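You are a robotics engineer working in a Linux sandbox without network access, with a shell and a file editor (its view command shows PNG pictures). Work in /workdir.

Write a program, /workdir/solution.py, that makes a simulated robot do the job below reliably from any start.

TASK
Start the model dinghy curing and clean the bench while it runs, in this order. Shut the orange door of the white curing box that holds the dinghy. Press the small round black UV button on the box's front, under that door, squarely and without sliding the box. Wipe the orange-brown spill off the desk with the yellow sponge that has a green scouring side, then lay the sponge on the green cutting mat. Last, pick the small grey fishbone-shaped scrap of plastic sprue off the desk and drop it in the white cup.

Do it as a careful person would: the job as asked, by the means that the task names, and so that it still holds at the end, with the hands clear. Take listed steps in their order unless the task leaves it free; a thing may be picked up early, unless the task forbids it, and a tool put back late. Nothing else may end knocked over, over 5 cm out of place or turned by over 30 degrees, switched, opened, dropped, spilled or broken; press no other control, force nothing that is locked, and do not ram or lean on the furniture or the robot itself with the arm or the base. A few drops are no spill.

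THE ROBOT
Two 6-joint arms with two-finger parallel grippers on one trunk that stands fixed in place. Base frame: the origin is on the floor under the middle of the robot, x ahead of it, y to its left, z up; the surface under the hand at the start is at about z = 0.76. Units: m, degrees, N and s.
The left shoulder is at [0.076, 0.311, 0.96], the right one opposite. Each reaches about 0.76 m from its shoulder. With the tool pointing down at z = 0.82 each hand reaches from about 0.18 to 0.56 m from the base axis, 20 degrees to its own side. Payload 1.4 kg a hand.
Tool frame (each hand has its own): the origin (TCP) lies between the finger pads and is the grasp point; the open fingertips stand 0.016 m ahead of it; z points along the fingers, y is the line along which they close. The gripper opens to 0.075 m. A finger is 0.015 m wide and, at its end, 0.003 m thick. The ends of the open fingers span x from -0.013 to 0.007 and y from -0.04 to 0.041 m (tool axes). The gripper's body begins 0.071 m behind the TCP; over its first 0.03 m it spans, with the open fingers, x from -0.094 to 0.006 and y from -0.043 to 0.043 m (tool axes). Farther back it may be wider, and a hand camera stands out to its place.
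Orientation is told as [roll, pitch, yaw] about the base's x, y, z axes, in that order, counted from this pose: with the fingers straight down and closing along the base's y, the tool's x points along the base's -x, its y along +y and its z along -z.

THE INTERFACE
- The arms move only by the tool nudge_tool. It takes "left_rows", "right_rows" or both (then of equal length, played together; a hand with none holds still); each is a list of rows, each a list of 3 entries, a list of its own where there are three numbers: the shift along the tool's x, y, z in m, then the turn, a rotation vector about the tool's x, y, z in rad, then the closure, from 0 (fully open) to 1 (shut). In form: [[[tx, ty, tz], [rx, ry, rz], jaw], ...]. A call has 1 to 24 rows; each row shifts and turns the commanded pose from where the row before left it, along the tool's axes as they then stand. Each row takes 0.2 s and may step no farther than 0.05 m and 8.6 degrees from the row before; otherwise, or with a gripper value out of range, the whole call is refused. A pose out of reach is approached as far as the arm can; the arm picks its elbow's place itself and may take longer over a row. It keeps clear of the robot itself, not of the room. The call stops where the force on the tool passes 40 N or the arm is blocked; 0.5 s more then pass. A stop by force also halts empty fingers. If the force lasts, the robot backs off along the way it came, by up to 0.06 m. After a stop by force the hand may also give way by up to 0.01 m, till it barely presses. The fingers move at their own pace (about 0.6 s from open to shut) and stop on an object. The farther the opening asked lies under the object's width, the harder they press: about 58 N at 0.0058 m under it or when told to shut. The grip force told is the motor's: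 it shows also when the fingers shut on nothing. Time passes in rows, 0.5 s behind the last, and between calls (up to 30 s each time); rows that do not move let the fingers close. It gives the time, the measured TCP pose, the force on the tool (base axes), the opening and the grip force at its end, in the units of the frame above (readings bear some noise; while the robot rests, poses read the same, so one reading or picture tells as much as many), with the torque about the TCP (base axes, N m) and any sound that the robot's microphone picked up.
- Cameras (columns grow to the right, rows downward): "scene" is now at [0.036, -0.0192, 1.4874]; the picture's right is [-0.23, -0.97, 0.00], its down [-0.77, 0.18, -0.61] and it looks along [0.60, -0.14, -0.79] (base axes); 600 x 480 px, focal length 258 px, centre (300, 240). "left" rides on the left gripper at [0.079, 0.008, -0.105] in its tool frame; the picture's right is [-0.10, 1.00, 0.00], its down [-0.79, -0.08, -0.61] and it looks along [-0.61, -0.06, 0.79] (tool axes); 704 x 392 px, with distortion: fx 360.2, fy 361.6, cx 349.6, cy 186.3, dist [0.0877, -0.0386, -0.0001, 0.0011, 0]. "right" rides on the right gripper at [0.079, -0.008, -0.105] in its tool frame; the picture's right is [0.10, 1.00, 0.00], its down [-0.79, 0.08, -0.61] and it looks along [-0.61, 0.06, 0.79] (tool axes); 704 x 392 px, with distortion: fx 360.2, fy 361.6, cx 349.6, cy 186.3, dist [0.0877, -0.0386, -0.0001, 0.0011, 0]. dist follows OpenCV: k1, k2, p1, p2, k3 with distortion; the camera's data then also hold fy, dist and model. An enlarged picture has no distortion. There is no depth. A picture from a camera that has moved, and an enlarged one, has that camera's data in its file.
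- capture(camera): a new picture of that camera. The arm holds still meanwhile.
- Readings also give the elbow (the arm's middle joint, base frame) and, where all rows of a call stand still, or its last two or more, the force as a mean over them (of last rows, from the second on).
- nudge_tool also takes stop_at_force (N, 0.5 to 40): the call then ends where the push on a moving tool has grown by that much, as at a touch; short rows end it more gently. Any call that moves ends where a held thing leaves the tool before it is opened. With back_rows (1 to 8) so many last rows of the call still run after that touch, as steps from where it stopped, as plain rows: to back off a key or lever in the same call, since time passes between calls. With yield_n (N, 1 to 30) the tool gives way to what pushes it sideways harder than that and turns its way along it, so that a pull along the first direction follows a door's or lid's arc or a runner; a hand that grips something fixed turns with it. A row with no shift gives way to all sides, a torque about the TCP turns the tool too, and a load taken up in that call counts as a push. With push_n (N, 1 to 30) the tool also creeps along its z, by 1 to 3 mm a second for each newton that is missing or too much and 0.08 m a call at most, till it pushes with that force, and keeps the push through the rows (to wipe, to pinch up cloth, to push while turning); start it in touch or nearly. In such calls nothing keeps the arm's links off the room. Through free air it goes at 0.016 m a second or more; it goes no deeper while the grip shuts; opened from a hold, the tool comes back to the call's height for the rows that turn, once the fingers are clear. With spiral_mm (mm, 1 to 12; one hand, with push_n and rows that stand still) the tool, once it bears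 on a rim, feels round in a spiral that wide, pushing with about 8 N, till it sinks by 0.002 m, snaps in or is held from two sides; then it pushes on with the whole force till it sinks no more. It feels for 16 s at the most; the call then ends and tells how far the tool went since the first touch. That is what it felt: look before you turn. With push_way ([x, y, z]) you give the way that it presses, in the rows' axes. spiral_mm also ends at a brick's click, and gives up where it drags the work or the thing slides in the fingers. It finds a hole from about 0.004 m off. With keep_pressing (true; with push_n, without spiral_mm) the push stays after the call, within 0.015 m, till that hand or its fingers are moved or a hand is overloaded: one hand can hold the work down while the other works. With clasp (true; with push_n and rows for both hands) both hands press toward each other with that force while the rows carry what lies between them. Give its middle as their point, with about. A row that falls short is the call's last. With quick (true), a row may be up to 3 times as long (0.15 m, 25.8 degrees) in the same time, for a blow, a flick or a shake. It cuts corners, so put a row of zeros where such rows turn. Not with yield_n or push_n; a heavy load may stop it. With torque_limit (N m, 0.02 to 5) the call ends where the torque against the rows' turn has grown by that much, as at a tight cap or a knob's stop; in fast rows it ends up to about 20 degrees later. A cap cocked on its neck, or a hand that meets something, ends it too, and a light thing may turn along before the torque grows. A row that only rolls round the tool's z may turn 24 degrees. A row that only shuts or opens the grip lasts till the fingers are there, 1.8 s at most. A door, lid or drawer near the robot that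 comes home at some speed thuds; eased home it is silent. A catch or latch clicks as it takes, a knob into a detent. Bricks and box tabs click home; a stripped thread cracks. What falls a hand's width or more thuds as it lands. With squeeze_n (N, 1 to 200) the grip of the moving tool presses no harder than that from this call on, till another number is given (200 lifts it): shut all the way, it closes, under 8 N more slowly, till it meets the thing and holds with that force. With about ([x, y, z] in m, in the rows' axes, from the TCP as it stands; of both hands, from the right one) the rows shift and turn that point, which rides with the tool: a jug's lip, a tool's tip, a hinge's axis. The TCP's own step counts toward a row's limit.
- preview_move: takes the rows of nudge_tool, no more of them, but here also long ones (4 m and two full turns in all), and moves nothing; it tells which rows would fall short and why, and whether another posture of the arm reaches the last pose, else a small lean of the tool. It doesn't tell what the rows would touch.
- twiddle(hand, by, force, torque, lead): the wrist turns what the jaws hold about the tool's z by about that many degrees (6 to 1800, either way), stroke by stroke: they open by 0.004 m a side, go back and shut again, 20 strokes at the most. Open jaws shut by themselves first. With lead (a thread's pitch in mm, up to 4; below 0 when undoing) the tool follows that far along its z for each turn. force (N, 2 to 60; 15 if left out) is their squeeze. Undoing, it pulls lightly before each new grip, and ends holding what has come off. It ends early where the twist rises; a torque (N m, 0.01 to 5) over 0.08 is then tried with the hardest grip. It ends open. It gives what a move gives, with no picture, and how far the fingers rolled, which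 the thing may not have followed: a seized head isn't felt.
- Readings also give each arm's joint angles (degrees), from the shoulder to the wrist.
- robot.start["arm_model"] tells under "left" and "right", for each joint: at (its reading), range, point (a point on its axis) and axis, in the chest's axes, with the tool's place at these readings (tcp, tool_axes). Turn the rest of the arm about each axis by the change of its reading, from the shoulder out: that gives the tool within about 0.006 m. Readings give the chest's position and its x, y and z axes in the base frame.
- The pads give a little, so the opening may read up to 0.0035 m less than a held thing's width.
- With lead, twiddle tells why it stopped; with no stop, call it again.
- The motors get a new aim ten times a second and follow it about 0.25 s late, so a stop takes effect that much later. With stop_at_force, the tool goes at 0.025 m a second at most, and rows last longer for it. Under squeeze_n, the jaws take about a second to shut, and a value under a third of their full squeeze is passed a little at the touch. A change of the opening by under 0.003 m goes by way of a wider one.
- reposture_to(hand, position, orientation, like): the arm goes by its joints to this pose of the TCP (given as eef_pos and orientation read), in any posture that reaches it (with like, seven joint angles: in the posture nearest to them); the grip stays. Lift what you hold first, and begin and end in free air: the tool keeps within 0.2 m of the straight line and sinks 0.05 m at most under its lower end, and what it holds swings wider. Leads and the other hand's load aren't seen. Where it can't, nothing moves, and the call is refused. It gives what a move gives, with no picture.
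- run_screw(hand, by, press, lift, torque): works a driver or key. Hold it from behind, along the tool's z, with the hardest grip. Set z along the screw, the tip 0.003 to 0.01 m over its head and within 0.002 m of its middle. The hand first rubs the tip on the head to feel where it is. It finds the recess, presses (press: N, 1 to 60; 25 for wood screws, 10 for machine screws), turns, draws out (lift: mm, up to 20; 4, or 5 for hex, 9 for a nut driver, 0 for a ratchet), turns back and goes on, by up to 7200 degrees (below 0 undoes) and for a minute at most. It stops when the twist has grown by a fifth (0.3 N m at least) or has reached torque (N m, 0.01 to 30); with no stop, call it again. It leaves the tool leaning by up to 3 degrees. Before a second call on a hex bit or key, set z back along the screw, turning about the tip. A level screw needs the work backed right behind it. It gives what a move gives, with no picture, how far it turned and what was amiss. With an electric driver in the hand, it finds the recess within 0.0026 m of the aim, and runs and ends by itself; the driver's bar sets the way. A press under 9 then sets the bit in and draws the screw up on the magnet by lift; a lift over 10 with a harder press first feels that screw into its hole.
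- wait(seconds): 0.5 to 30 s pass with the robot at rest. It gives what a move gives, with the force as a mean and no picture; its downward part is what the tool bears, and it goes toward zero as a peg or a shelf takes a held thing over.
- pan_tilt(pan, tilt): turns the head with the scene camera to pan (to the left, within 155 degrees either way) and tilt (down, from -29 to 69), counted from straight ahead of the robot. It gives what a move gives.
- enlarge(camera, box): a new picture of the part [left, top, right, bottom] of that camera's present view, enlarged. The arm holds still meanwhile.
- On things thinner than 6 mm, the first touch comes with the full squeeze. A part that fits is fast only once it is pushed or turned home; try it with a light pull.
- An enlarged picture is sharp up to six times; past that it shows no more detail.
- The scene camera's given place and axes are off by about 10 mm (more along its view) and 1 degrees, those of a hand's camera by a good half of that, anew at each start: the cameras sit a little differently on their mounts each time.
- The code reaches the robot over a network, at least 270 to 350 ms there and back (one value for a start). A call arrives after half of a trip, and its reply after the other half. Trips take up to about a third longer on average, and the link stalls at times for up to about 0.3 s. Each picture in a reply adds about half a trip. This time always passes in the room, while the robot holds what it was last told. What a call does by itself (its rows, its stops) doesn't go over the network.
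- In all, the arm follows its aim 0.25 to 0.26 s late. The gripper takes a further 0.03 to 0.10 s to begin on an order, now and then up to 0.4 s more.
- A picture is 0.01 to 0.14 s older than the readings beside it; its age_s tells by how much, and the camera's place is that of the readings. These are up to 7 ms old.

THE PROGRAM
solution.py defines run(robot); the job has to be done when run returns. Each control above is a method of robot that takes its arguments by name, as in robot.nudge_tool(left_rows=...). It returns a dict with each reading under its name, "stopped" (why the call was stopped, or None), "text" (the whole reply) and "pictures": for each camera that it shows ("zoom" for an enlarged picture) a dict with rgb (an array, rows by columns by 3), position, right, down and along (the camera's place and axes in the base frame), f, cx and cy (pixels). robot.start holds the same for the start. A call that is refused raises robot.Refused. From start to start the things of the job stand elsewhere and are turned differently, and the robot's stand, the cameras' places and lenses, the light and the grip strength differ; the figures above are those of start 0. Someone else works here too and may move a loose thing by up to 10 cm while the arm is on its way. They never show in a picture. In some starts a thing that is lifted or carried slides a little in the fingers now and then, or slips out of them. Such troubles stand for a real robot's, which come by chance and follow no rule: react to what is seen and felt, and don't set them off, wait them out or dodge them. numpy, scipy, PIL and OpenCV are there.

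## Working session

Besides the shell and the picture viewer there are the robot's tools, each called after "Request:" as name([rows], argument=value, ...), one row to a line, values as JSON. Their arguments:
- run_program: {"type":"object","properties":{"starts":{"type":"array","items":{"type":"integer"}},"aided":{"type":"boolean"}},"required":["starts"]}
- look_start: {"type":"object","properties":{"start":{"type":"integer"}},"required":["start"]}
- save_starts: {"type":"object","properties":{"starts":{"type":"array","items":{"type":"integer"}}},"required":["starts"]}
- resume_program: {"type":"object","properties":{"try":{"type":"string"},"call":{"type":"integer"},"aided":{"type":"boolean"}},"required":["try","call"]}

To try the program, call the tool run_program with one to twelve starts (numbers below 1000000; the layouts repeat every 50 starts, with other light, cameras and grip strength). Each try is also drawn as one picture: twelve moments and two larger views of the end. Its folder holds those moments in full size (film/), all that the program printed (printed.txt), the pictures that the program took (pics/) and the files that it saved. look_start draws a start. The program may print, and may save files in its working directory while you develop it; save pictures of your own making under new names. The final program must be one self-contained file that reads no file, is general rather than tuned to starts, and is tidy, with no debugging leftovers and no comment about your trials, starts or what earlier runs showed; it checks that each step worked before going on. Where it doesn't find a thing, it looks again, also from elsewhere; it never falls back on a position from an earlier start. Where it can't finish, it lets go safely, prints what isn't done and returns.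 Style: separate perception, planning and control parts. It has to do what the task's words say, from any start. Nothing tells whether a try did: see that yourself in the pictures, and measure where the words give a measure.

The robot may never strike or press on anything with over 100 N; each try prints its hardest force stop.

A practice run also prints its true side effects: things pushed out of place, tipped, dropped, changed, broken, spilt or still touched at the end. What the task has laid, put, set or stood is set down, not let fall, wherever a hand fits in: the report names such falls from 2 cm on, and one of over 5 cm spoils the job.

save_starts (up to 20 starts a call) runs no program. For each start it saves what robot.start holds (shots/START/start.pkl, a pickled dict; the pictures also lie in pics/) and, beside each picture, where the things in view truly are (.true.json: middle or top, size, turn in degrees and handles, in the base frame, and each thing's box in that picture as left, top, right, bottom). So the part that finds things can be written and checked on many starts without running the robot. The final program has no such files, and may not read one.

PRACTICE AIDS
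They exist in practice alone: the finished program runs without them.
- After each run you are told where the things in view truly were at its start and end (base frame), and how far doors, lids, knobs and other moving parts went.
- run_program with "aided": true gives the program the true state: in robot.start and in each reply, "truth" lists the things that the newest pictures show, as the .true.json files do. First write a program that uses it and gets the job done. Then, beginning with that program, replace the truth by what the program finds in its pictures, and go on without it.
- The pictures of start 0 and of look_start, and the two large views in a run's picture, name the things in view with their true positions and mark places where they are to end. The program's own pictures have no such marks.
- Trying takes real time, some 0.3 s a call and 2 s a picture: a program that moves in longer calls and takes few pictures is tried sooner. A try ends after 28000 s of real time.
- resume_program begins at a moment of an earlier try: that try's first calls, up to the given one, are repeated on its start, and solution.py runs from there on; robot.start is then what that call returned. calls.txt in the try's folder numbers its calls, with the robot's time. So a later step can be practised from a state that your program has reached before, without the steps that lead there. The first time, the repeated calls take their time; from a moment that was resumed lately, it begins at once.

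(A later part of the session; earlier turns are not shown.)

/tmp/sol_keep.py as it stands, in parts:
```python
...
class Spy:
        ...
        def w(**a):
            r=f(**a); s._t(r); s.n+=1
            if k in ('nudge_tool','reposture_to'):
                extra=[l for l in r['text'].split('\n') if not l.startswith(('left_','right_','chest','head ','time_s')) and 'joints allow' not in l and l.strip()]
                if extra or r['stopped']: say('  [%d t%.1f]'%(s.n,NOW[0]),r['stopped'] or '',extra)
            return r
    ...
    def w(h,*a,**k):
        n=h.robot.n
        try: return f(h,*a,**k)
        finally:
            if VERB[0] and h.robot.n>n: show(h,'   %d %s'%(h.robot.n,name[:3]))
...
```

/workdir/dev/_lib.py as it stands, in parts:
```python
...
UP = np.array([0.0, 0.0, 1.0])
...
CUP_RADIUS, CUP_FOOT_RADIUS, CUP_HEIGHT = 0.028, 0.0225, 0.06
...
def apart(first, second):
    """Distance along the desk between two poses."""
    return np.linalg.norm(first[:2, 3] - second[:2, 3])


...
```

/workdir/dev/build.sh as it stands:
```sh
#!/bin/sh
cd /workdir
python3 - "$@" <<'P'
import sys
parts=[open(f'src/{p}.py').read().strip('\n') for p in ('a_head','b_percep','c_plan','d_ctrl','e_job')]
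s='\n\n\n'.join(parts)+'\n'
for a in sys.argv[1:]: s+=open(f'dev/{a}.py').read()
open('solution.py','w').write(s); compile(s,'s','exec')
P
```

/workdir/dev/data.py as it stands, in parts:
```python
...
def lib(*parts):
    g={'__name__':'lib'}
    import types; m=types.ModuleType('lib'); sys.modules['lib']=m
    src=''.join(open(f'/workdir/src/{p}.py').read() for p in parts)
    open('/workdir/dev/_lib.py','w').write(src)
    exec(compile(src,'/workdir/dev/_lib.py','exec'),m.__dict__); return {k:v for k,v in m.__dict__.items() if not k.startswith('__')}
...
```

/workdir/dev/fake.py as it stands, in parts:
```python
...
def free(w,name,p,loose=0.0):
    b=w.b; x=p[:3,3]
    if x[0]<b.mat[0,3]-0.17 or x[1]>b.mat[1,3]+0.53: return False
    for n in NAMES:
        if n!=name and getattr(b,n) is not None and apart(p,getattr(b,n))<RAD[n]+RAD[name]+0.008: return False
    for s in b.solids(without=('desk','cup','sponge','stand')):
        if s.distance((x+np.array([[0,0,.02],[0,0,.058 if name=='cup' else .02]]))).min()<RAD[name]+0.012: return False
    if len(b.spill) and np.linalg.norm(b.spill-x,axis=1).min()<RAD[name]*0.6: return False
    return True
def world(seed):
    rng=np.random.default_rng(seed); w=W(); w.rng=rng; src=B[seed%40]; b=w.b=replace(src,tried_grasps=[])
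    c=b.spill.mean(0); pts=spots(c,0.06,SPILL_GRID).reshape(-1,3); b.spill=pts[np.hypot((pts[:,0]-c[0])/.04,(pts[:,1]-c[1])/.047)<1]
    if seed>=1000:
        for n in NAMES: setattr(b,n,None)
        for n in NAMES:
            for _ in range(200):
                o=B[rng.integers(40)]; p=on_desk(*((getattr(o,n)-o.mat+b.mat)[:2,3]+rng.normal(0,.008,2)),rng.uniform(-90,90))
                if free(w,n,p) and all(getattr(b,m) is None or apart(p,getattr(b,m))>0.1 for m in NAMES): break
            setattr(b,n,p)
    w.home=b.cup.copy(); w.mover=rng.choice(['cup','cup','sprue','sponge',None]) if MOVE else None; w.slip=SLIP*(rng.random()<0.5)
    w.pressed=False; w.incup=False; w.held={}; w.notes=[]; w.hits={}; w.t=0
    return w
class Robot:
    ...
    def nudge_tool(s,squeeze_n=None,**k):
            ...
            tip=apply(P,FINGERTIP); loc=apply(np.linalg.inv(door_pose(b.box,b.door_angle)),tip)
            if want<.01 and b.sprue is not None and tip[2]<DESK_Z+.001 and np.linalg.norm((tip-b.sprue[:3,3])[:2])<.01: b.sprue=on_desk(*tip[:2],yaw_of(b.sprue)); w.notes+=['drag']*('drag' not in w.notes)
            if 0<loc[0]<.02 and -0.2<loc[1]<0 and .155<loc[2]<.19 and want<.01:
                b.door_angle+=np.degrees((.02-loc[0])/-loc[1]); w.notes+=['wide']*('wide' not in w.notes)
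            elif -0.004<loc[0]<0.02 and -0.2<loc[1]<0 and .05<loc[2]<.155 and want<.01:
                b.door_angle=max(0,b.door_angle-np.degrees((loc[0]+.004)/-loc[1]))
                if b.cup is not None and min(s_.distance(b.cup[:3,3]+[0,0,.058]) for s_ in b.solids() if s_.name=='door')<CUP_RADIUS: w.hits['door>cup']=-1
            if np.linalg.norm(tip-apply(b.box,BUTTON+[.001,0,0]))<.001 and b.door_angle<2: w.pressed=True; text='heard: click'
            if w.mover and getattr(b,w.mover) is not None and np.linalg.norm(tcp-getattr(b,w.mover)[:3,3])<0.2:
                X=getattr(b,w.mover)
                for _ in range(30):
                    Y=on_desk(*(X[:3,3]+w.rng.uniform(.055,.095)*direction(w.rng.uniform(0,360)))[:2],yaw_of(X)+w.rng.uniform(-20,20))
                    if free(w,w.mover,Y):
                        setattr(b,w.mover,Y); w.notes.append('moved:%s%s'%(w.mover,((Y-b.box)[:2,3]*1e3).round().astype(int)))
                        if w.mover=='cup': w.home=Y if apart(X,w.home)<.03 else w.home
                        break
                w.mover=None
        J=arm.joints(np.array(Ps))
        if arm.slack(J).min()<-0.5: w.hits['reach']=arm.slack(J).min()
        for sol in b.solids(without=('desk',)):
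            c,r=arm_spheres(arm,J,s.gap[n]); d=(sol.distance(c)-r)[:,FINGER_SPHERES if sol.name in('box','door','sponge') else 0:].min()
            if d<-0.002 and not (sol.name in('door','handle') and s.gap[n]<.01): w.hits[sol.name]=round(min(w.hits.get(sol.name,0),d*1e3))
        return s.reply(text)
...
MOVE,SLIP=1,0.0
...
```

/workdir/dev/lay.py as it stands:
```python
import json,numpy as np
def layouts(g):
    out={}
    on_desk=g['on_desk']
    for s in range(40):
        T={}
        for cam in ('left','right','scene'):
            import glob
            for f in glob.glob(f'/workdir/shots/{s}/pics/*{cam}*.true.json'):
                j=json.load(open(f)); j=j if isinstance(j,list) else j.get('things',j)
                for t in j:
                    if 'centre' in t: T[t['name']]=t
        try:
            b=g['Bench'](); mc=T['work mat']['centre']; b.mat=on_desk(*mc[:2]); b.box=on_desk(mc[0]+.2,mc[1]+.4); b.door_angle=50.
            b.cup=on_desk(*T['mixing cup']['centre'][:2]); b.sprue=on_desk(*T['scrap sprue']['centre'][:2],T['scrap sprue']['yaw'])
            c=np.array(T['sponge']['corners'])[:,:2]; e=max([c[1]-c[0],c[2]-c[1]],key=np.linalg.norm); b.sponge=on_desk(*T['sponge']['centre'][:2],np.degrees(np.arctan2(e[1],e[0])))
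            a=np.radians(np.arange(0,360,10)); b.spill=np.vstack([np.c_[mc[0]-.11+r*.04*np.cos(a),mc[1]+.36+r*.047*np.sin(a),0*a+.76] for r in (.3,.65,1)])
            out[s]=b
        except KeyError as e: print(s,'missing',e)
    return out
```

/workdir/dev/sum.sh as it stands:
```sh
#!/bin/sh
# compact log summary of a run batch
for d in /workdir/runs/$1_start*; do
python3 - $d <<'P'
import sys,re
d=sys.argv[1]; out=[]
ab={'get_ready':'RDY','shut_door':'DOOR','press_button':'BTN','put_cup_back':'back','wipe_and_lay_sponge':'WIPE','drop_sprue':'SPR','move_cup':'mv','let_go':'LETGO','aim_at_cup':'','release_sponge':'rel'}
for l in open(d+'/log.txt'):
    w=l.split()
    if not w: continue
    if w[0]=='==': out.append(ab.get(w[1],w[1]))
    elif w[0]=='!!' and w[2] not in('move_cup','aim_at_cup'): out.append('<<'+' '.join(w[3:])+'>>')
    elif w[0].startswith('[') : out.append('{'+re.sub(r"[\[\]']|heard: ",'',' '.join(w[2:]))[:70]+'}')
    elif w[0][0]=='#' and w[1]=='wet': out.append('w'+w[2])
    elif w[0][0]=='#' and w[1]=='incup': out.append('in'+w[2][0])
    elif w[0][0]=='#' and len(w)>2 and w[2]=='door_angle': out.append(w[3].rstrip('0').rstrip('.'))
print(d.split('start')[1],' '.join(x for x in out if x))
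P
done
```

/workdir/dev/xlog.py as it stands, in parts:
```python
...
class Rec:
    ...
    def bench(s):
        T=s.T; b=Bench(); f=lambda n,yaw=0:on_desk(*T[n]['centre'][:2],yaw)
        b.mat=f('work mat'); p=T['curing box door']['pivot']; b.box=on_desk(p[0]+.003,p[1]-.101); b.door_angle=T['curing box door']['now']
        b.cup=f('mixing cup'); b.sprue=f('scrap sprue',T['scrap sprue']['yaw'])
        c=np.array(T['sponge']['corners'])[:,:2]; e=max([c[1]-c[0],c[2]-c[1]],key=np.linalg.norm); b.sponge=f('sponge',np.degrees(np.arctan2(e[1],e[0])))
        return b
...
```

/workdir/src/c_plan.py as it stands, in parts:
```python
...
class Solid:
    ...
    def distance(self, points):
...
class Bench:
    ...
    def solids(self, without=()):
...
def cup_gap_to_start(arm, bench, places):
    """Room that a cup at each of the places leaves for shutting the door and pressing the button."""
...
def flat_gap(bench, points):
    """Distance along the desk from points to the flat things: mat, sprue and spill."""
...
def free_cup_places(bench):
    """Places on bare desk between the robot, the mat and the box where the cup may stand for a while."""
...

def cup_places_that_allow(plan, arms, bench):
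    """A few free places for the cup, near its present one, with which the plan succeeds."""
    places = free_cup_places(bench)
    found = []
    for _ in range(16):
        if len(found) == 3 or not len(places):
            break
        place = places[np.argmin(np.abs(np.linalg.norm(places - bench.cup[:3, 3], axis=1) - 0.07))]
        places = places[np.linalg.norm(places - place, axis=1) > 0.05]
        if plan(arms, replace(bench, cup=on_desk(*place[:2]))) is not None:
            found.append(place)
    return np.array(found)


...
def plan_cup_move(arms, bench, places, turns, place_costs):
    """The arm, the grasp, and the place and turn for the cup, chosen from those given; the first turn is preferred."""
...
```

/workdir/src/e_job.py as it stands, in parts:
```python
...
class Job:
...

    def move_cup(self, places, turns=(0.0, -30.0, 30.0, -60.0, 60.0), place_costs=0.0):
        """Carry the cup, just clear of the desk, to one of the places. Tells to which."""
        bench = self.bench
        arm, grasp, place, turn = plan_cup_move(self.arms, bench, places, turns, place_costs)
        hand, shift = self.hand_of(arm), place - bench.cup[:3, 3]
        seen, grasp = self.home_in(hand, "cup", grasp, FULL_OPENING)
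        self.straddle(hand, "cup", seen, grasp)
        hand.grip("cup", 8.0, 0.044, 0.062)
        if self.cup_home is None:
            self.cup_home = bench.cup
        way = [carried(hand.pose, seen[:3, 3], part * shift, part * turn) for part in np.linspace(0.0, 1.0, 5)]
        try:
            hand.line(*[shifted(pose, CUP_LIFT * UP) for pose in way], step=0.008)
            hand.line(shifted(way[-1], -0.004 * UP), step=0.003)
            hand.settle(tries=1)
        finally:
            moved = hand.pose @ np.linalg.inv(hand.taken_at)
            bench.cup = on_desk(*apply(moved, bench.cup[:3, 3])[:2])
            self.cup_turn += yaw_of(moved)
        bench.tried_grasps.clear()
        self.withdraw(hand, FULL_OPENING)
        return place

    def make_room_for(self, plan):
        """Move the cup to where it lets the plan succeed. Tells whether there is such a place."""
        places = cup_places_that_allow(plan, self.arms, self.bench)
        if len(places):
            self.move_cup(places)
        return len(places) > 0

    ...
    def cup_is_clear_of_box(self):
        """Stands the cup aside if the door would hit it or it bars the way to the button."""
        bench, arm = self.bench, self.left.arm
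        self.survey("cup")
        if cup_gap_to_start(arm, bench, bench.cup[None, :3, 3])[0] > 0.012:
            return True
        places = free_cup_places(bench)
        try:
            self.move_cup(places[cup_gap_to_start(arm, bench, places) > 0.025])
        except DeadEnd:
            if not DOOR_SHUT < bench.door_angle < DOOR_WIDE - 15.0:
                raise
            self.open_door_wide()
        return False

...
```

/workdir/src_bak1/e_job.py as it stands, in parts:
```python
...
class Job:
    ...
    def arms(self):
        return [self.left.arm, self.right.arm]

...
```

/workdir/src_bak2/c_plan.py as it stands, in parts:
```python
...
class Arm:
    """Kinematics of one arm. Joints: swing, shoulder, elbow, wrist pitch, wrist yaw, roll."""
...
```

```bash
cd /workdir && python3 - <<'P'
s=open('dev/fake.py').read()
s=s.replace("if w.mover and getattr(b,w.mover) is not None and np.linalg.norm(tcp-getattr(b,w.mover)[:3,3])<0.2:",
"if w.mover and getattr(b,w.mover) is not None and np.linalg.norm(tcp-getattr(b,w.mover)[:3,3])<0.2 and (MOVE<2 or (w.pressed and w.parked)):")
s=s.replace("            if w.mover and","            if w.pressed and n=='left' and tcp[1]>0.5: w.parked=True\n            if w.mover and")
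s=s.replace("w.pressed=False;","w.parked=False; w.mover='cup' if MOVE==2 else w.mover; w.pressed=False;")
s=s.replace("        if s.distance((x+np.array([[0,0,.02]","        if s.name=='back row': s=replace(s,low=(0.085,-2,0))\n        if s.distance((x+np.array([[0,0,.02]")
s=s.replace("w.notes.append('moved:%s%s'%(w.mover,((Y-b.box)[:2,3]*1e3).round().astype(int)))","w.notes.append('moved:%s%s>%s'%(w.mover,((X-b.box)[:2,3]*1e3).round().astype(int),((Y-b.box)[:2,3]*1e3).round().astype(int)))")
open('dev/fake.py','w').write(s)
P
export OMP_NUM_THREADS=1 OPENBLAS_NUM_THREADS=1; nproc; time timeout 560 python3 dev/fake.py 'range(120)' 2 0 | cut -c1-230
```

```text
1
0 FAIL box [0.7  0.12] cup [ -67. -157.] ['moved:cup[ -52 -157]>[-86 -87]'] {} {'the cup is not where it was': 1}
1 ok box [0.7  0.22] cup [-251. -189.] ['moved:cup[-251 -189]>[-266 -281]'] {} {'the cup is not where it was': 1, 'there is no way to carry the sponge': 1}
3 ok box [0.65 0.17] cup [-139. -169.] ['moved:cup[-199 -214]>[-269 -205]'] {'reach': np.float64(-0.5564033386658789)} {'the cup is not where it was': 1}
20 FAIL box [0.65 0.17] cup [ -70. -166.] ['moved:cup[ -55 -181]>[-118 -196]'] {} {'the cup is not where it was': 1}
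28 FAIL box [0.65 0.22] cup [ -68. -164.] ['moved:cup[ -53 -179]>[-128 -209]'] {} {'the cup is not where it was': 1}
33 FAIL box [0.7  0.22] cup [-118. -133.] ['moved:cup[ -58 -178]>[  -6 -151]'] {} {'the cup is not where it was': 1, 'there is no room to move the cup': 2, 'Not done: put the cup back': 1}
40 FAIL box [0.7  0.12] cup [ -67. -157.] ['moved:cup[ -52 -157]>[-76 -93]'] {} {'the cup is not where it was': 1}
46 FAIL box [0.65 0.17] cup [ -48. -129.] ['moved:cup[ -48 -159]>[  22 -179]'] {} {'the cup is not where it was': 1}
51 FAIL box [0.65 0.12] cup [ -95. -202.] ['moved:cup[ -80 -217]>[   3 -217]'] {} {'the cup is not where it was': 1}
60 FAIL box [0.65 0.17] cup [ -70. -166.] ['moved:cup[ -55 -181]>[-146 -170]'] {} {'the cup is not where it was': 1}
73 FAIL box [0.7  0.22] cup [-118. -133.] ['moved:cup[ -58 -178]>[  14 -184]'] {} {'the cup is not where it was': 1, 'there is no room to move the cup': 2, 'Not done: put the cup back': 1}
80 ok box [0.7  0.12] cup [ -67. -157.] ['moved:cup[ -52 -157]>[  16 -166]'] {} {'the cup is not where it was': 1, 'there is no room to move the cup': 2, 'Not done: put the cup back': 1}
86 FAIL box [0.65 0.17] cup [ -48. -129.] ['moved:cup[ -48 -159]>[-110 -140]'] {} {'the cup is not where it was': 1}
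88 FAIL box [0.7  0.22] cup [-83. -96.] ['moved:cup[ -53 -171]>[  12 -206]'] {} {'the cup is not where it was': 1, 'there is no room to move the cup': 2, 'Not done: put the cup back': 1}
100 FAIL box [0.65 0.17] cup [ -70. -166.] ['moved:cup[ -55 -181]>[-105 -103]'] {} {'the cup is not where it was': 1}
106 FAIL box [0.6  0.12] cup [-111.  -78.] ['moved:cup[ -51 -153]>[  39 -158]'] {} {'the cup is not where it was': 1, 'there is no room to move the cup': 2, 'Not done: put the cup back': 1}
108 ok box [0.65 0.22] cup [ -68. -164.] ['moved:cup[ -53 -179]>[  20 -147]'] {} {'the cup is not where it was': 1, 'there is no room to move the cup': 2, 'Not done: put the cup back': 1}
107 of 120 time [273. 321.] cpu [ 2. 11.]
real	2m13.273s
user	4m19.705s
sys	0m1.490s
```

```bash
cd /workdir && grep -n -E "==|!!|#.*cup" runs/047_start335/log.txt | cut -c1-120 | sed -n 1,40p; grep -l -E "Trouble put_cup_back the cup (is not where|has been moved)" runs/*/log.txt | tr '\n' ' '; echo; grep -l "== move_cup" runs/0[3-4]*/log.txt | wc -l; ls -d runs/0[3-4]*_start* | wc -l
```

```text
1:== get_ready t0 call 0
15:== shut_door t32 call 18
18: #6 t37 cup [561.9  51.7 760. ] 0 0.84
21:== move_cup t37 call 21
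24: #9 t46 _cup* [559.3  56.2 759. ] 0 0.63
26: #10 t48 _cup* [560.3  56.3 758. ] 0 0.67
43:== shut_door t70 call 41
46: #13 t75 cup [609.1  23.9 760. ] 0 0.85
51: #16 t86 cup [610.   23.7 760. ] 0 0.91
62:== shut_door t103 call 57
65:== press_button t108 call 59
67: #23 t108 cup [608.9  23.9 760. ] 0 0.86
72: #26 t117 cup [610.   23.9 760. ] 0 0.93
94:== press_button t140 call 84
97:== put_cup_back t146 call 86
98: #30 t146 cup [608.9  24.1 760. ] 0 0.88
101:== move_cup t146 call 87
104: #33 t155 _cup* [615.3 -11.1 766.9] 0 0.49
105:!! Trouble move_cup the cup has been moved
106:!! Trouble put_cup_back the cup has been moved
107:== let_go t155 call 91
111:== put_cup_back t165 call 94
112: #34 t165 cup [611.1 -27.7 760. ] 0 0.88
115:== move_cup t165 call 95
118: #37 t174 _cup* [610.6 -17.7 767. ] 0 0.67
120: #38 t177 _cup* [608.2 -19.5 768.2] 0 0.71
137:== put_cup_back t200 call 116
139: #40 t205 cup [566.   52.5 760. ] 0 0.83
142:== wipe_and_lay_sponge t205 call 118
143: #43 t205 cup [566.   52.5 760. ] 0 0.83
148: #46 t218 cup None 0.33
165: #51 t240 cup [566.2  52.3 760. ] 0 0.88
170: #53 t260 cup [566.2  52.3 760. ] 0 0.88
176:== release_sponge t284 call 152
182:== wipe_and_lay_sponge t298 call 157
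184: #55 t304 cup [566.   52.5 760. ] 0 0.83
188:== drop_sprue t304 call 161
189: #59 t304 cup [566.   52.5 760. ] 0 0.83
194: #62 t312 cup [566.5  52.3 760. ] 0 0.89
204:== aim_at_cup t327 call 174
runs/020_start75/log.txt runs/020_start78/log.txt runs/020_start79/log.txt runs/020_start85/log.txt runs/028_start161/log.txt runs/028_start165/log.txt runs/030_start202/log.txt runs/030_start210/log.txt runs/036_start286/log.txt runs/037_start215/log.txt runs/038_start231/log.txt runs/038_start270/log.txt runs/042_start311/log.txt runs/047_start335/log.txt runs/048_start358/log.txt 
62
117
```

```bash
cd /workdir && python3 - <<'P'
import glob,re,numpy as np
for f in sorted(glob.glob('runs/*/log.txt')):
    L=open(f).read().splitlines()
    idx=[i for i,l in enumerate(L) if re.search(r'Trouble put_cup_back the cup (is not where|has been moved)',l)]
    if not idx: continue
    cups=[(i,np.array(list(map(float,re.search(r'cup \[([^\]]*)\]',l).group(1).split())))[:2]) for i,l in enumerate(L) if re.search(r't\d+ cup \[',l)]
    i=idx[0]; b=[c for k,c in cups if k<i][-1]; a=[c for k,c in cups if k>i]
    print(f.split('/')[1],'home',cups[0][1],'temp',b,'moved',a[0] if a else None,'by',(a[0]-b).round() if a else None,'end',cups[-1][1], 'NOROOM' if any('no room to move' in l for l in L) else '')
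P
```

```text
020_start75 home [634.7  97.4] temp [651.4  10.8] moved [590.5  37.7] by [-61.  27.] end [634.8  91.6] 
020_start78 home [587.7  53.8] temp [605.   39.6] moved [563.4  74.2] by [-42.  35.] end [593.2  56.2] 
020_start79 home [548.7  -0.6] temp [582.9 -31.3] moved [523.3 -24. ] by [-60.   7.] end [550.3  -3.6] 
020_start85 home [570.   52.7] temp [616.9  10.3] moved [656.7 -41.9] by [ 40. -52.] end [577.2  55.2] 
028_start161 home [560.2 -77.5] temp [577.4 -91.2] moved [ 630.6 -140.5] by [ 53. -49.] end [565.8 -82.1] 
028_start165 home [488.2 101.4] temp [447.6  28.4] moved [498.5  25.7] by [51. -3.] end [488.3 101.4] 
030_start202 home [502.  119.5] temp [5.945e+02 1.000e-01] moved [657.2 -61.7] by [ 63. -62.] end [508.6 121.6] 
030_start210 home [440.9  -4.8] temp [424.9 -87.2] moved [497.4 -27.4] by [72. 60.] end [444.4  -1.4] 
036_start286 home [475.7  12.7] temp [478.4 -46.4] moved [576.1 -46.2] by [98.  0.] end [479.9   7.8] 
037_start215 home [480.6 104.8] temp [405.8 138.1] moved [495.3 178.3] by [90. 40.] end [483.7 106.8] 
038_start231 home [465.6  75.9] temp [392.   48.5] moved [413.  -37.6] by [ 21. -86.] end [475.   66.7] 
038_start270 home [587.   12.9] temp [603.1  -0.9] moved [688.   26.1] by [85. 27.] end [693.3  25.5] NOROOM
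042_start311 home [544.8 -78.6] temp [561.7 -91.5] moved [640.6 -98. ] by [79. -6.] end [548.6 -78.4] 
047_start335 home [561.9  51.7] temp [608.9  24.1] moved [611.1 -27.7] by [  2. -52.] end [566.9  51.9] 
048_start358 home [613.2 133.4] temp [646.5  46.6] moved [740.1  66.5] by [94. 20.] end [739.9  66.3] NOROOM
```

```bash
cd /workdir && python3 - <<'P'
p='src/c_plan.py'; s=open(p).read()
old='''def cup_places_that_allow('''
new='''def cramp_costs(bench, places):
    """What speaks against each place: far back, by the box and near the end of reach, a cup is hard to take again."""
    return 0.12 * np.maximum(places[:, 0] - bench.box[0, 3] + 0.11, 0.0)


def cup_places_that_allow('''
assert s.count(old)==1; open(p,'w').write(s.replace(old,new))
p='src/e_job.py'; s=open(p).read()
s=s.replace("def move_cup(self, places, turns=(0.0, -30.0, 30.0, -60.0, 60.0), place_costs=0.0):","def move_cup(self, places, turns, place_costs):")
old='''    def make_room_for(self, plan):
'''
new='''    def stand_cup_aside(self, places):
        self.move_cup(places, (0.0, -30.0, 30.0, -60.0, 60.0), cramp_costs(self.bench, places))

    def make_room_for(self, plan):
'''
assert s.count(old)==1; s=s.replace(old,new)
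assert s.count("            self.move_cup(places)\n")==1; s=s.replace("            self.move_cup(places)\n","            self.stand_cup_aside(places)\n")
old="self.move_cup(places[cup_gap_to_start(arm, bench, places) > 0.025])"
assert s.count(old)==1; s=s.replace(old,"self.stand_cup_aside(places[cup_gap_to_start(arm, bench, places) > 0.025])")
open(p,'w').write(s)
s=open('dev/fake.py').read()
s=s.replace("if w.mover=='cup': w.home=Y if apart(X,w.home)<.03 else w.home","if w.mover=='cup': w.home=Y if apart(X,w.home)<.008 else w.home")
open('dev/fake.py','w').write(s)
P
cat > dev/r41.py <<'P'
import sys; sys.path.insert(0,'/workdir/dev')
from data import *
from lay import layouts
import warnings; warnings.filterwarnings('ignore')
g=lib('a_head','b_percep','c_plan','d_ctrl','e_job'); globals().update(g)
B=layouts(g); arms=[Arm(1),Arm(-1)]
for i,b in enumerate(B[:40]):
    if cup_gap_to_start(arms[0],b,b.cup[None,:3,3])[0]>0.012: continue
    P=free_cup_places(b); P=P[cup_gap_to_start(arms[0],b,P)>0.025]; out=[]
    for k in (0,0.6,1.0):
        arm,grasp,pl,turn=plan_cup_move(arms,b,P,(0.,-30.,30.,-60.,60.),k*cramp_costs(b,P))
        others=min(s.distance(pl+0.02*UP) for s in b.solids(without=('desk','cup')))-CUP_RADIUS
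        out.append('%s %4d,%4d d%3d t%3d gap%3d flat%3d'%('LR'[arm.side<0],*((pl-b.box[:3,3])[:2]*1e3),np.linalg.norm(pl-b.cup[:3,3])*1e3,turn,others*1e3,1e3*(flat_gap(b,pl[None])[0]-CUP_FOOT_RADIUS)))
    print('%2d'%i,'%.2f'%b.box[0,3],'%4d,%4d'%tuple((b.cup-b.box)[:2,3]*1e3),' | '.join(out))
P
export OMP_NUM_THREADS=1 OPENBLAS_NUM_THREADS=1; python3 dev/r41.py;  time timeout 500 python3 dev/fake.py 'range(120)' 2 0 | cut -c1-230
```

```text
1 ok box [0.7  0.22] cup [-251. -189.] ['moved:cup[-251 -189]>[-266 -281]'] {} {'the cup is not where it was': 1, 'there is no way to carry the sponge': 1}
3 ok box [0.65 0.17] cup [-139. -169.] ['moved:cup[-199 -214]>[-269 -205]'] {'reach': np.float64(-0.5564033386658789)} {'the cup is not where it was': 1}
21 ok box [0.7  0.17] cup [ -86. -122.] ['moved:cup[ -71 -212]>[   9 -206]'] {} {'the cup is not where it was': 1, 'there is no room to move the cup': 1}
79 ok box [0.65 0.12] cup [-56. -96.] ['moved:cup[ -86 -216]>[-152 -274]'] {} {'the cup is not where it was': 1, 'there is no room to move the cup': 1}
108 FAIL box [0.65 0.22] cup [ -68. -164.] ['moved:cup[ -53 -179]>[  20 -147]'] {} {'the cup is not where it was': 1, 'there is no room to move the cup': 2, 'Not done: put the cup back': 1}
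119 of 120 time [274. 321.] cpu [ 2. 11.]Traceback (most recent call last):
  File "/workdir/dev/r41.py", line 7, in <module>
    for i,b in enumerate(B[:40]):
                         ~^^^^^
KeyError: slice(None, 40, None)

real	2m3.922s
user	4m1.466s
sys	0m1.589s
```

```bash
cd /workdir && sed -i 's/for i,b in enumerate(B\[:40\]):/for i,b in sorted(B.items()):/' dev/r41.py && export OMP_NUM_THREADS=1 OPENBLAS_NUM_THREADS=1; python3 dev/r41.py
```

```text
 0 0.70  -66,-157 R  -51,-156 d 15 t  0 gap 49 flat 77 | R  -81,-216 d 61 t  0 gap 36 flat 11 | R  -81,-216 d 61 t  0 gap 36 flat 11
 2 0.65 -147, -59 R  -41,-163 d148 t-30 gap 48 flat 75 | R  -71,-208 d167 t-30 gap 85 flat 22 | R  -71,-208 d167 t-30 gap 85 flat 22
 3 0.65 -139,-169 L -198,-213 d 74 t  0 gap 98 flat 13 | L -198,-213 d 74 t  0 gap 98 flat 13 | L -198,-213 d 74 t  0 gap 98 flat 13
 6 0.65  -48,-129 L  -47,-158 d 29 t  0 gap 48 flat 77 | L  -62,-188 d 61 t-30 gap 81 flat 44 | L  -62,-188 d 61 t-30 gap 81 flat 44
 8 0.70  -82, -96 L  -52,-170 d 80 t-30 gap 60 flat 64 | L  -82,-215 d119 t-30 gap114 flat 12 | L  -82,-215 d119 t-30 gap114 flat 12
 9 0.65 -192,-141 L -266,-125 d 76 t  0 gap 34 flat 31 | L -266,-125 d 76 t  0 gap 34 flat 31 | L -266,-125 d 76 t  0 gap 34 flat 31
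10 0.65 -202,-121 L -261,-105 d 61 t  0 gap 41 flat 17 | L -261,-105 d 61 t  0 gap 41 flat 17 | L -261,-105 d 61 t  0 gap 41 flat 17
13 0.65 -180,-205 L  -74,-204 d105 t  0 gap101 flat 24 | L  -74,-204 d105 t  0 gap101 flat 24 | L  -74,-204 d105 t  0 gap101 flat 24
15 0.65 -170,-129 L -214,-203 d 87 t  0 gap 38 flat 23 | L -214,-203 d 87 t  0 gap 38 flat 23 | L -214,-203 d 87 t  0 gap 38 flat 23
18 0.65  -81,-120 L  -65,-194 d 76 t  0 gap 87 flat 37 | L  -80,-209 d 89 t  0 gap 88 flat 18 | L  -80,-209 d 89 t  0 gap 88 flat 18
19 0.65 -188, -74 L -262,-103 d 80 t  0 gap 40 flat 15 | L -262,-103 d 80 t  0 gap 40 flat 15 | L -262,-103 d 80 t  0 gap 40 flat 15
20 0.65  -70,-166 L  -54,-180 d 21 t  0 gap 69 flat 54 | L  -84,-210 d 47 t  0 gap111 flat 16 | L  -84,-210 d 47 t  0 gap111 flat 16
21 0.70  -85,-122 R  -55,-181 d 67 t  0 gap 71 flat 53 | R  -85,-211 d 89 t  0 gap108 flat 15 | R  -85,-211 d 89 t  0 gap108 flat 15
25 0.70  -57, -70 L  -42,-159 d 91 t-30 gap 45 flat 79 | L -207,-204 d201 t  0 gap 62 flat 22 | L -207,-204 d201 t  0 gap 62 flat 22
26 0.60 -111, -77 R  -50,-152 d 96 t  0 gap 45 flat 82 | R -246, -92 d135 t  0 gap 45 flat 17 | R -246, -92 d135 t  0 gap 45 flat 17
27 0.65 -187, -74 L -261,-103 d 80 t  0 gap 37 flat 15 | L -261,-103 d 80 t  0 gap 37 flat 15 | L -261,-103 d 80 t  0 gap 37 flat 15
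28 0.65  -68,-164 L  -52,-178 d 21 t  0 gap 67 flat 57 | L  -67,-208 d 44 t  0 gap 99 flat 24 | L  -67,-208 d 44 t  0 gap 99 flat 24
29 0.65 -104,-178 L  -74,-207 d 42 t  0 gap 87 flat 22 | L  -74,-207 d 42 t  0 gap 87 flat 22 | L  -74,-207 d 42 t  0 gap 87 flat 22
31 0.65 -188, -95 L -247, -94 d 59 t  0 gap 67 flat 17 | L -247, -94 d 59 t  0 gap 67 flat 17 | L -247, -94 d 59 t  0 gap 67 flat 17
33 0.70 -118,-133 L  -57,-177 d 75 t  0 gap 69 flat 56 | L  -72,-207 d 87 t  0 gap102 flat 22 | L  -72,-207 d 87 t  0 gap102 flat 22
34 0.60 -137,-100 L -226,-189 d127 t  0 gap 46 flat 37 | L -226,-189 d127 t  0 gap 46 flat 37 | L -226,-189 d127 t  0 gap 46 flat 37
35 0.65  -90,-122 L  -45,-151 d 54 t  0 gap 41 flat 84 | L  -75,-211 d 91 t  0 gap 94 flat 17 | L  -75,-211 d 91 t  0 gap 94 flat 17
36 0.70 -224,-151 L -224,-210 d 59 t  0 gap 34 flat 16 | L -224,-210 d 59 t  0 gap 34 flat 16 | L -224,-210 d 59 t  0 gap 34 flat 16
39 0.65  -56, -96 L  -40,-155 d 61 t-30 gap 41 flat 83 | L  -40,-155 d 61 t-30 gap 41 flat 83 | R  -85,-215 d123 t  0 gap110 flat 11
```

```bash
cd /workdir && ls runs/038_start270 runs/ | head -40; cat runs/038_start270/printed.txt; grep -rl "side effects" runs/038_start270 | head
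```

```text
runs/:
002_start1
004_start25
005_start3
006_start11
006_start4
006_start6
006_start8
007_start37
008_start37
009_start50
009_start52
009_start53
009_start57
010_start51
010_start54
010_start55
010_start56
010_start58
010_start59
010_start60
010_start61
010_start62
010_start63
010_start64
010_start65
011_start67
012_start66
012_start68
013_start66
013_start69
014_start66
014_start68
014_start69
015_start68
016_start68
017_start68
018_start70
018_start71
018_start72
Trouble: the cup is not where it was
Trouble: there is no room to move the cup
Trouble: the left arm was stopped: out of reach
Trouble: not found: sprue
Trouble: there is no room to move the cup
Not done: drop the sprue in the cup; put the cup back
```

```bash
cd /workdir && dev/build.sh harness full troubles
```

```text
(no output)
```

Request:
run_program(starts=[357,358,359,360], aided=true)

```text
start 357: the program ran to its end; ended at 269 s after 135 calls; force stops 0; side effects: none; picture: runs/049_start357/film.png
truly, at the start (base frame, m): curing box door middle [0.516, 0.154, 0.881], turned to 50.0 degrees (shut 0.0, open 110.0); sponge middle [0.306, -0.069, 0.776]; work mat top [0.4, -0.28, 0.763], turned -90.0 degrees; scrap sprue middle [0.384, 0.079, 0.762], turned -81.0 degrees; mixing cup middle [0.555, -0.099, 0.79], turned 106.0 degrees; work mat middle [0.4, -0.28, 0.761], turned -90.0 degrees
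truly, at the end (base frame, m): curing box door middle [0.596, 0.116, 0.881], turned to 0.0 degrees (shut 0.0, open 110.0); curing box start button middle [0.598, 0.055, 0.787], slid to -0.0 (shut 0.0, open 0.002); sponge middle [0.401, -0.279, 0.779]; work mat top [0.4, -0.28, 0.763], turned -90.0 degrees; scrap sprue middle [0.556, -0.097, 0.788], turned 65.0 degrees; mixing cup middle [0.555, -0.099, 0.79], turned 106.0 degrees; work mat middle [0.4, -0.28, 0.761], turned -90.0 degrees
truly, parts that move: curing box door turns from 0 (shut) to 110 (open) degrees: 50 at the start, -0 to 50 on the way, 0 at the end; curing box start button slides from 0 (shut) to 2 (open) mm: -0 at the start, -0 to -0 on the way, -0 at the end; parts scale tare button slides from 0 (shut) to 2 (open) mm: -0 at the start, -0 to -0 on the way, -0 at the end; charger start button slides from 0 (shut) to 2 (open) mm: -0 at the start, -0 to -0 on the way, -0 at the end
Trouble: forced: over the cup
All done.

start 358: the program ran to its end; ended at 391 s after 197 calls; force stops 0; side effects: none; picture: runs/049_start358/film.png
truly, at the start (base frame, m): curing box door middle [0.616, 0.254, 0.881], turned to 50.0 degrees (shut 0.0, open 110.0); curing box start button middle [0.698, 0.155, 0.787], slid to -0.0 (shut 0.0, open 0.002); sponge middle [0.427, 0.076, 0.776]; work mat top [0.5, -0.18, 0.763], turned -90.0 degrees; scrap sprue middle [0.387, 0.313, 0.762], turned -106.0 degrees; mixing cup middle [0.617, 0.124, 0.79], turned 96.0 degrees; work mat middle [0.5, -0.18, 0.761], turned -90.0 degrees
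truly, at the end (base frame, m): curing box door middle [0.696, 0.216, 0.881], turned to 0.0 degrees (shut 0.0, open 110.0); curing box start button middle [0.698, 0.155, 0.787], slid to -0.0 (shut 0.0, open 0.002); sponge middle [0.465, -0.105, 0.779]; work mat top [0.5, -0.18, 0.763], turned -90.0 degrees; scrap sprue middle [0.63, 0.121, 0.793], turned 160.0 degrees; mixing cup middle [0.62, 0.118, 0.79], turned 94.0 degrees; spare rudder middle [0.45, -0.78, 0.762], turned -90.0 degrees
truly, parts that move: curing box door turns from 0 (shut) to 110 (open) degrees: 50 at the start, -0 to 50 on the way, 0 at the end; curing box start button slides from 0 (shut) to 2 (open) mm: -0 at the start, -0 to -0 on the way, -0 at the end; parts scale tare button slides from 0 (shut) to 2 (open) mm: -0 at the start, -0 to -0 on the way, -0 at the end; charger start button slides from 0 (shut) to 2 (open) mm: -0 at the start, -0 to -0 on the way, -0 at the end
Trouble: the sprue was missed
Trouble: forced: over the cup
All done.

start 359: the program ran to its end; ended at 281 s after 142 calls; force stops 0; side effects: none; picture: runs/049_start359/film.png
truly, at the start (base frame, m): curing box door middle [0.566, 0.204, 0.881], turned to 50.0 degrees (shut 0.0, open 110.0); curing box start button middle [0.648, 0.105, 0.787], slid to -0.0 (shut 0.0, open 0.002); sponge middle [0.318, -0.027, 0.776]; work mat top [0.45, -0.23, 0.763], turned -90.0 degrees; scrap sprue middle [0.432, 0.237, 0.762], turned 114.0 degrees; mixing cup middle [0.458, 0.029, 0.79], turned 5.0 degrees; work mat middle [0.45, -0.23, 0.761], turned -90.0 degrees
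truly, at the end (base frame, m): curing box door middle [0.646, 0.166, 0.881], turned to 0.0 degrees (shut 0.0, open 110.0); sponge middle [0.451, -0.225, 0.779]; work mat top [0.45, -0.23, 0.763], turned -90.0 degrees; scrap sprue middle [0.437, -0.021, 0.793], turned 12.0 degrees; mixing cup middle [0.426, -0.023, 0.79], turned 6.0 degrees; spare rudder middle [0.4, -0.83, 0.762], turned -90.0 degrees; work mat middle [0.45, -0.23, 0.761], turned -90.0 degrees
truly, parts that move: curing box door turns from 0 (shut) to 110 (open) degrees: 50 at the start, -0 to 50 on the way, 0 at the end; curing box start button slides from 0 (shut) to 2 (open) mm: -0 at the start, -0 to -0 on the way, -0 at the end; parts scale tare button slides from 0 (shut) to 2 (open) mm: -0 at the start, -0 to -0 on the way, -0 at the end; charger start button slides from 0 (shut) to 2 (open) mm: -0 at the start, -0 to -0 on the way, -0 at the end
Trouble: the cup is not where it was
Trouble: forced: over the cup
All done.

start 360: the program ran to its end; ended at 362 s after 194 calls; force stops 0; side effects: none; picture: runs/049_start360/film.png
truly, at the start (base frame, m): curing box door middle [0.566, 0.154, 0.881], turned to 50.0 degrees (shut 0.0, open 110.0); curing box start button middle [0.648, 0.055, 0.787], slid to -0.0 (shut 0.0, open 0.002); sponge middle [0.32, -0.076, 0.776]; work mat top [0.45, -0.28, 0.763], turned -90.0 degrees; scrap sprue middle [0.524, 0.194, 0.762], turned -16.0 degrees; mixing cup middle [0.448, -0.001, 0.79], turned 128.0 degrees; work mat middle [0.45, -0.28, 0.761], turned -90.0 degrees
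truly, at the end (base frame, m): curing box door middle [0.646, 0.116, 0.881], turned to 0.0 degrees (shut 0.0, open 110.0); curing box start button middle [0.648, 0.055, 0.787], slid to -0.0 (shut 0.0, open 0.002); sponge middle [0.451, -0.28, 0.779]; work mat top [0.45, -0.28, 0.763], turned -90.0 degrees; scrap sprue middle [0.447, -0.005, 0.788], turned -84.0 degrees; mixing cup middle [0.447, -0.003, 0.79], turned 128.0 degrees; work mat middle [0.45, -0.28, 0.761], turned -90.0 degrees
truly, parts that move: curing box door turns from 0 (shut) to 110 (open) degrees: 50 at the start, -0 to 50 on the way, 0 at the end; curing box start button slides from 0 (shut) to 2 (open) mm: -0 at the start, -0 to -0 on the way, -0 at the end; parts scale tare button slides from 0 (shut) to 2 (open) mm: -0 at the start, -0 to -0 on the way, -0 at the end; charger start button slides from 0 (shut) to 2 (open) mm: -0 at the start, -0 to -0 on the way, -0 at the end
Trouble: the sprue was missed
Trouble: forced: over the cup
All done.
```

```bash
cd /workdir && dev/sum.sh 049 | cut -c1-300; sed -n '/forced: over/,/== drop_sprue/p' runs/049_start357/log.txt | cut -c1-150; grep -E "t[0-9]+ cup \[" runs/049_start358/log.txt | cut -c1-60 | head -12; dev/build.sh harness full
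```

```text
357 RDY 50 w584 DOOR 50 9.75 3 1 0.75 DOOR 0.75 back WIPE w0 rel WIPE w0 SPR <<>> <<forced: over the cup>> LETGO SPR SPR inT back LETGO
358 RDY 50 w585 DOOR 50 mv DOOR 50 11.25 2.5 0.75 0.25 DOOR 0.25 back mv back WIPE w0 rel WIPE w0 SPR <<>> <<the sprue was missed>> LETGO SPR <<forced: over the cup>> LETGO SPR SPR inT back LETGO
359 RDY 49.75 w552 DOOR 49.75 mv <<the cup is not where it was>> LETGO DOOR 49.75 13.5 2 0.25 DOOR 0.75 back WIPE w0 rel WIPE w0 SPR <<>> <<forced: over the cup>> LETGO SPR SPR inT back LETGO
360 RDY 50 w591 DOOR 50 mv DOOR 50 11 2.75 0.5 0.5 DOOR 0.25 back mv back WIPE w0 rel WIPE w0 SPR <<>> <<the sprue was missed>> LETGO SPR <<forced: over the cup>> LETGO SPR SPR inT back LETGO
!! Trouble drop_sprue forced: over the cup
== let_go t183 call 90
   92 fol l t189.8 pos [379.   68.8 822.3] err [ 2.9 -1.   3.6] lat 2.7 F [2.4, -1.9, -0.2] gap 0.0251 15.5
   93 fol l t192.7 pos [377.7  68.3 778.5] err [ 1.6 -1.5  6.8] lat 1.4 F [-0.5, 1.0, 1.5] gap 0.0251 16.3
   96 ope l t195.3 pos [376.5  69.4 776.2] err [ 0.3 -0.4  4.5] lat 0.3 F [0.6, -0.3, 1.0] gap 0.0752 0.0
   97 ope l t196.6 pos [376.4  69.4 776.1] err [ 0.2 -0.4  4.4] lat 0.2 F [-0.1, -0.2, 1.3] gap 0.0752 0.0
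   98 fol l t199.1 pos [373.   73.3 849. ] err [-3.2  3.3 -7.2] lat -2.8 F [0.6, -1.0, -3.4] gap 0.0752 0.0
   100 fol l t207.2 pos [ 193.2  531.8 1015.1] err [2.6 2.8 1.9] lat -0.7 F [4.2, 5.0, 2.8] gap 0.0752 0.2
== drop_sprue t207 call 100
 #6 t42 cup [613.4 133.1 760. ] 0 0.78
 #13 t83 cup [617.9  14.4 760. ] 0 0.84
 #16 t94 cup [618.3  14.4 760. ] 0 0.91
 #22 t117 cup [617.7  14.6 760. ] 0 0.85
 #28 t158 cup [616.1 127.7 760. ] 0 0.78
 #31 t158 cup [616.1 127.7 760. ] 0 0.79
 #39 t190 cup [616.5 127.5 760. ] 0 0.88
 #41 t237 cup [615.9 127.7 760. ] 0 0.79
 #45 t237 cup [615.9 127.7 760. ] 0 0.79
 #48 t245 cup [616.7 127.7 760. ] 0 0.85
 #51 t271 cup [616.1 127.7 760. ] 0 0.79
 #54 t284 cup [616.7 127.7 760. ] 0 0.86
```

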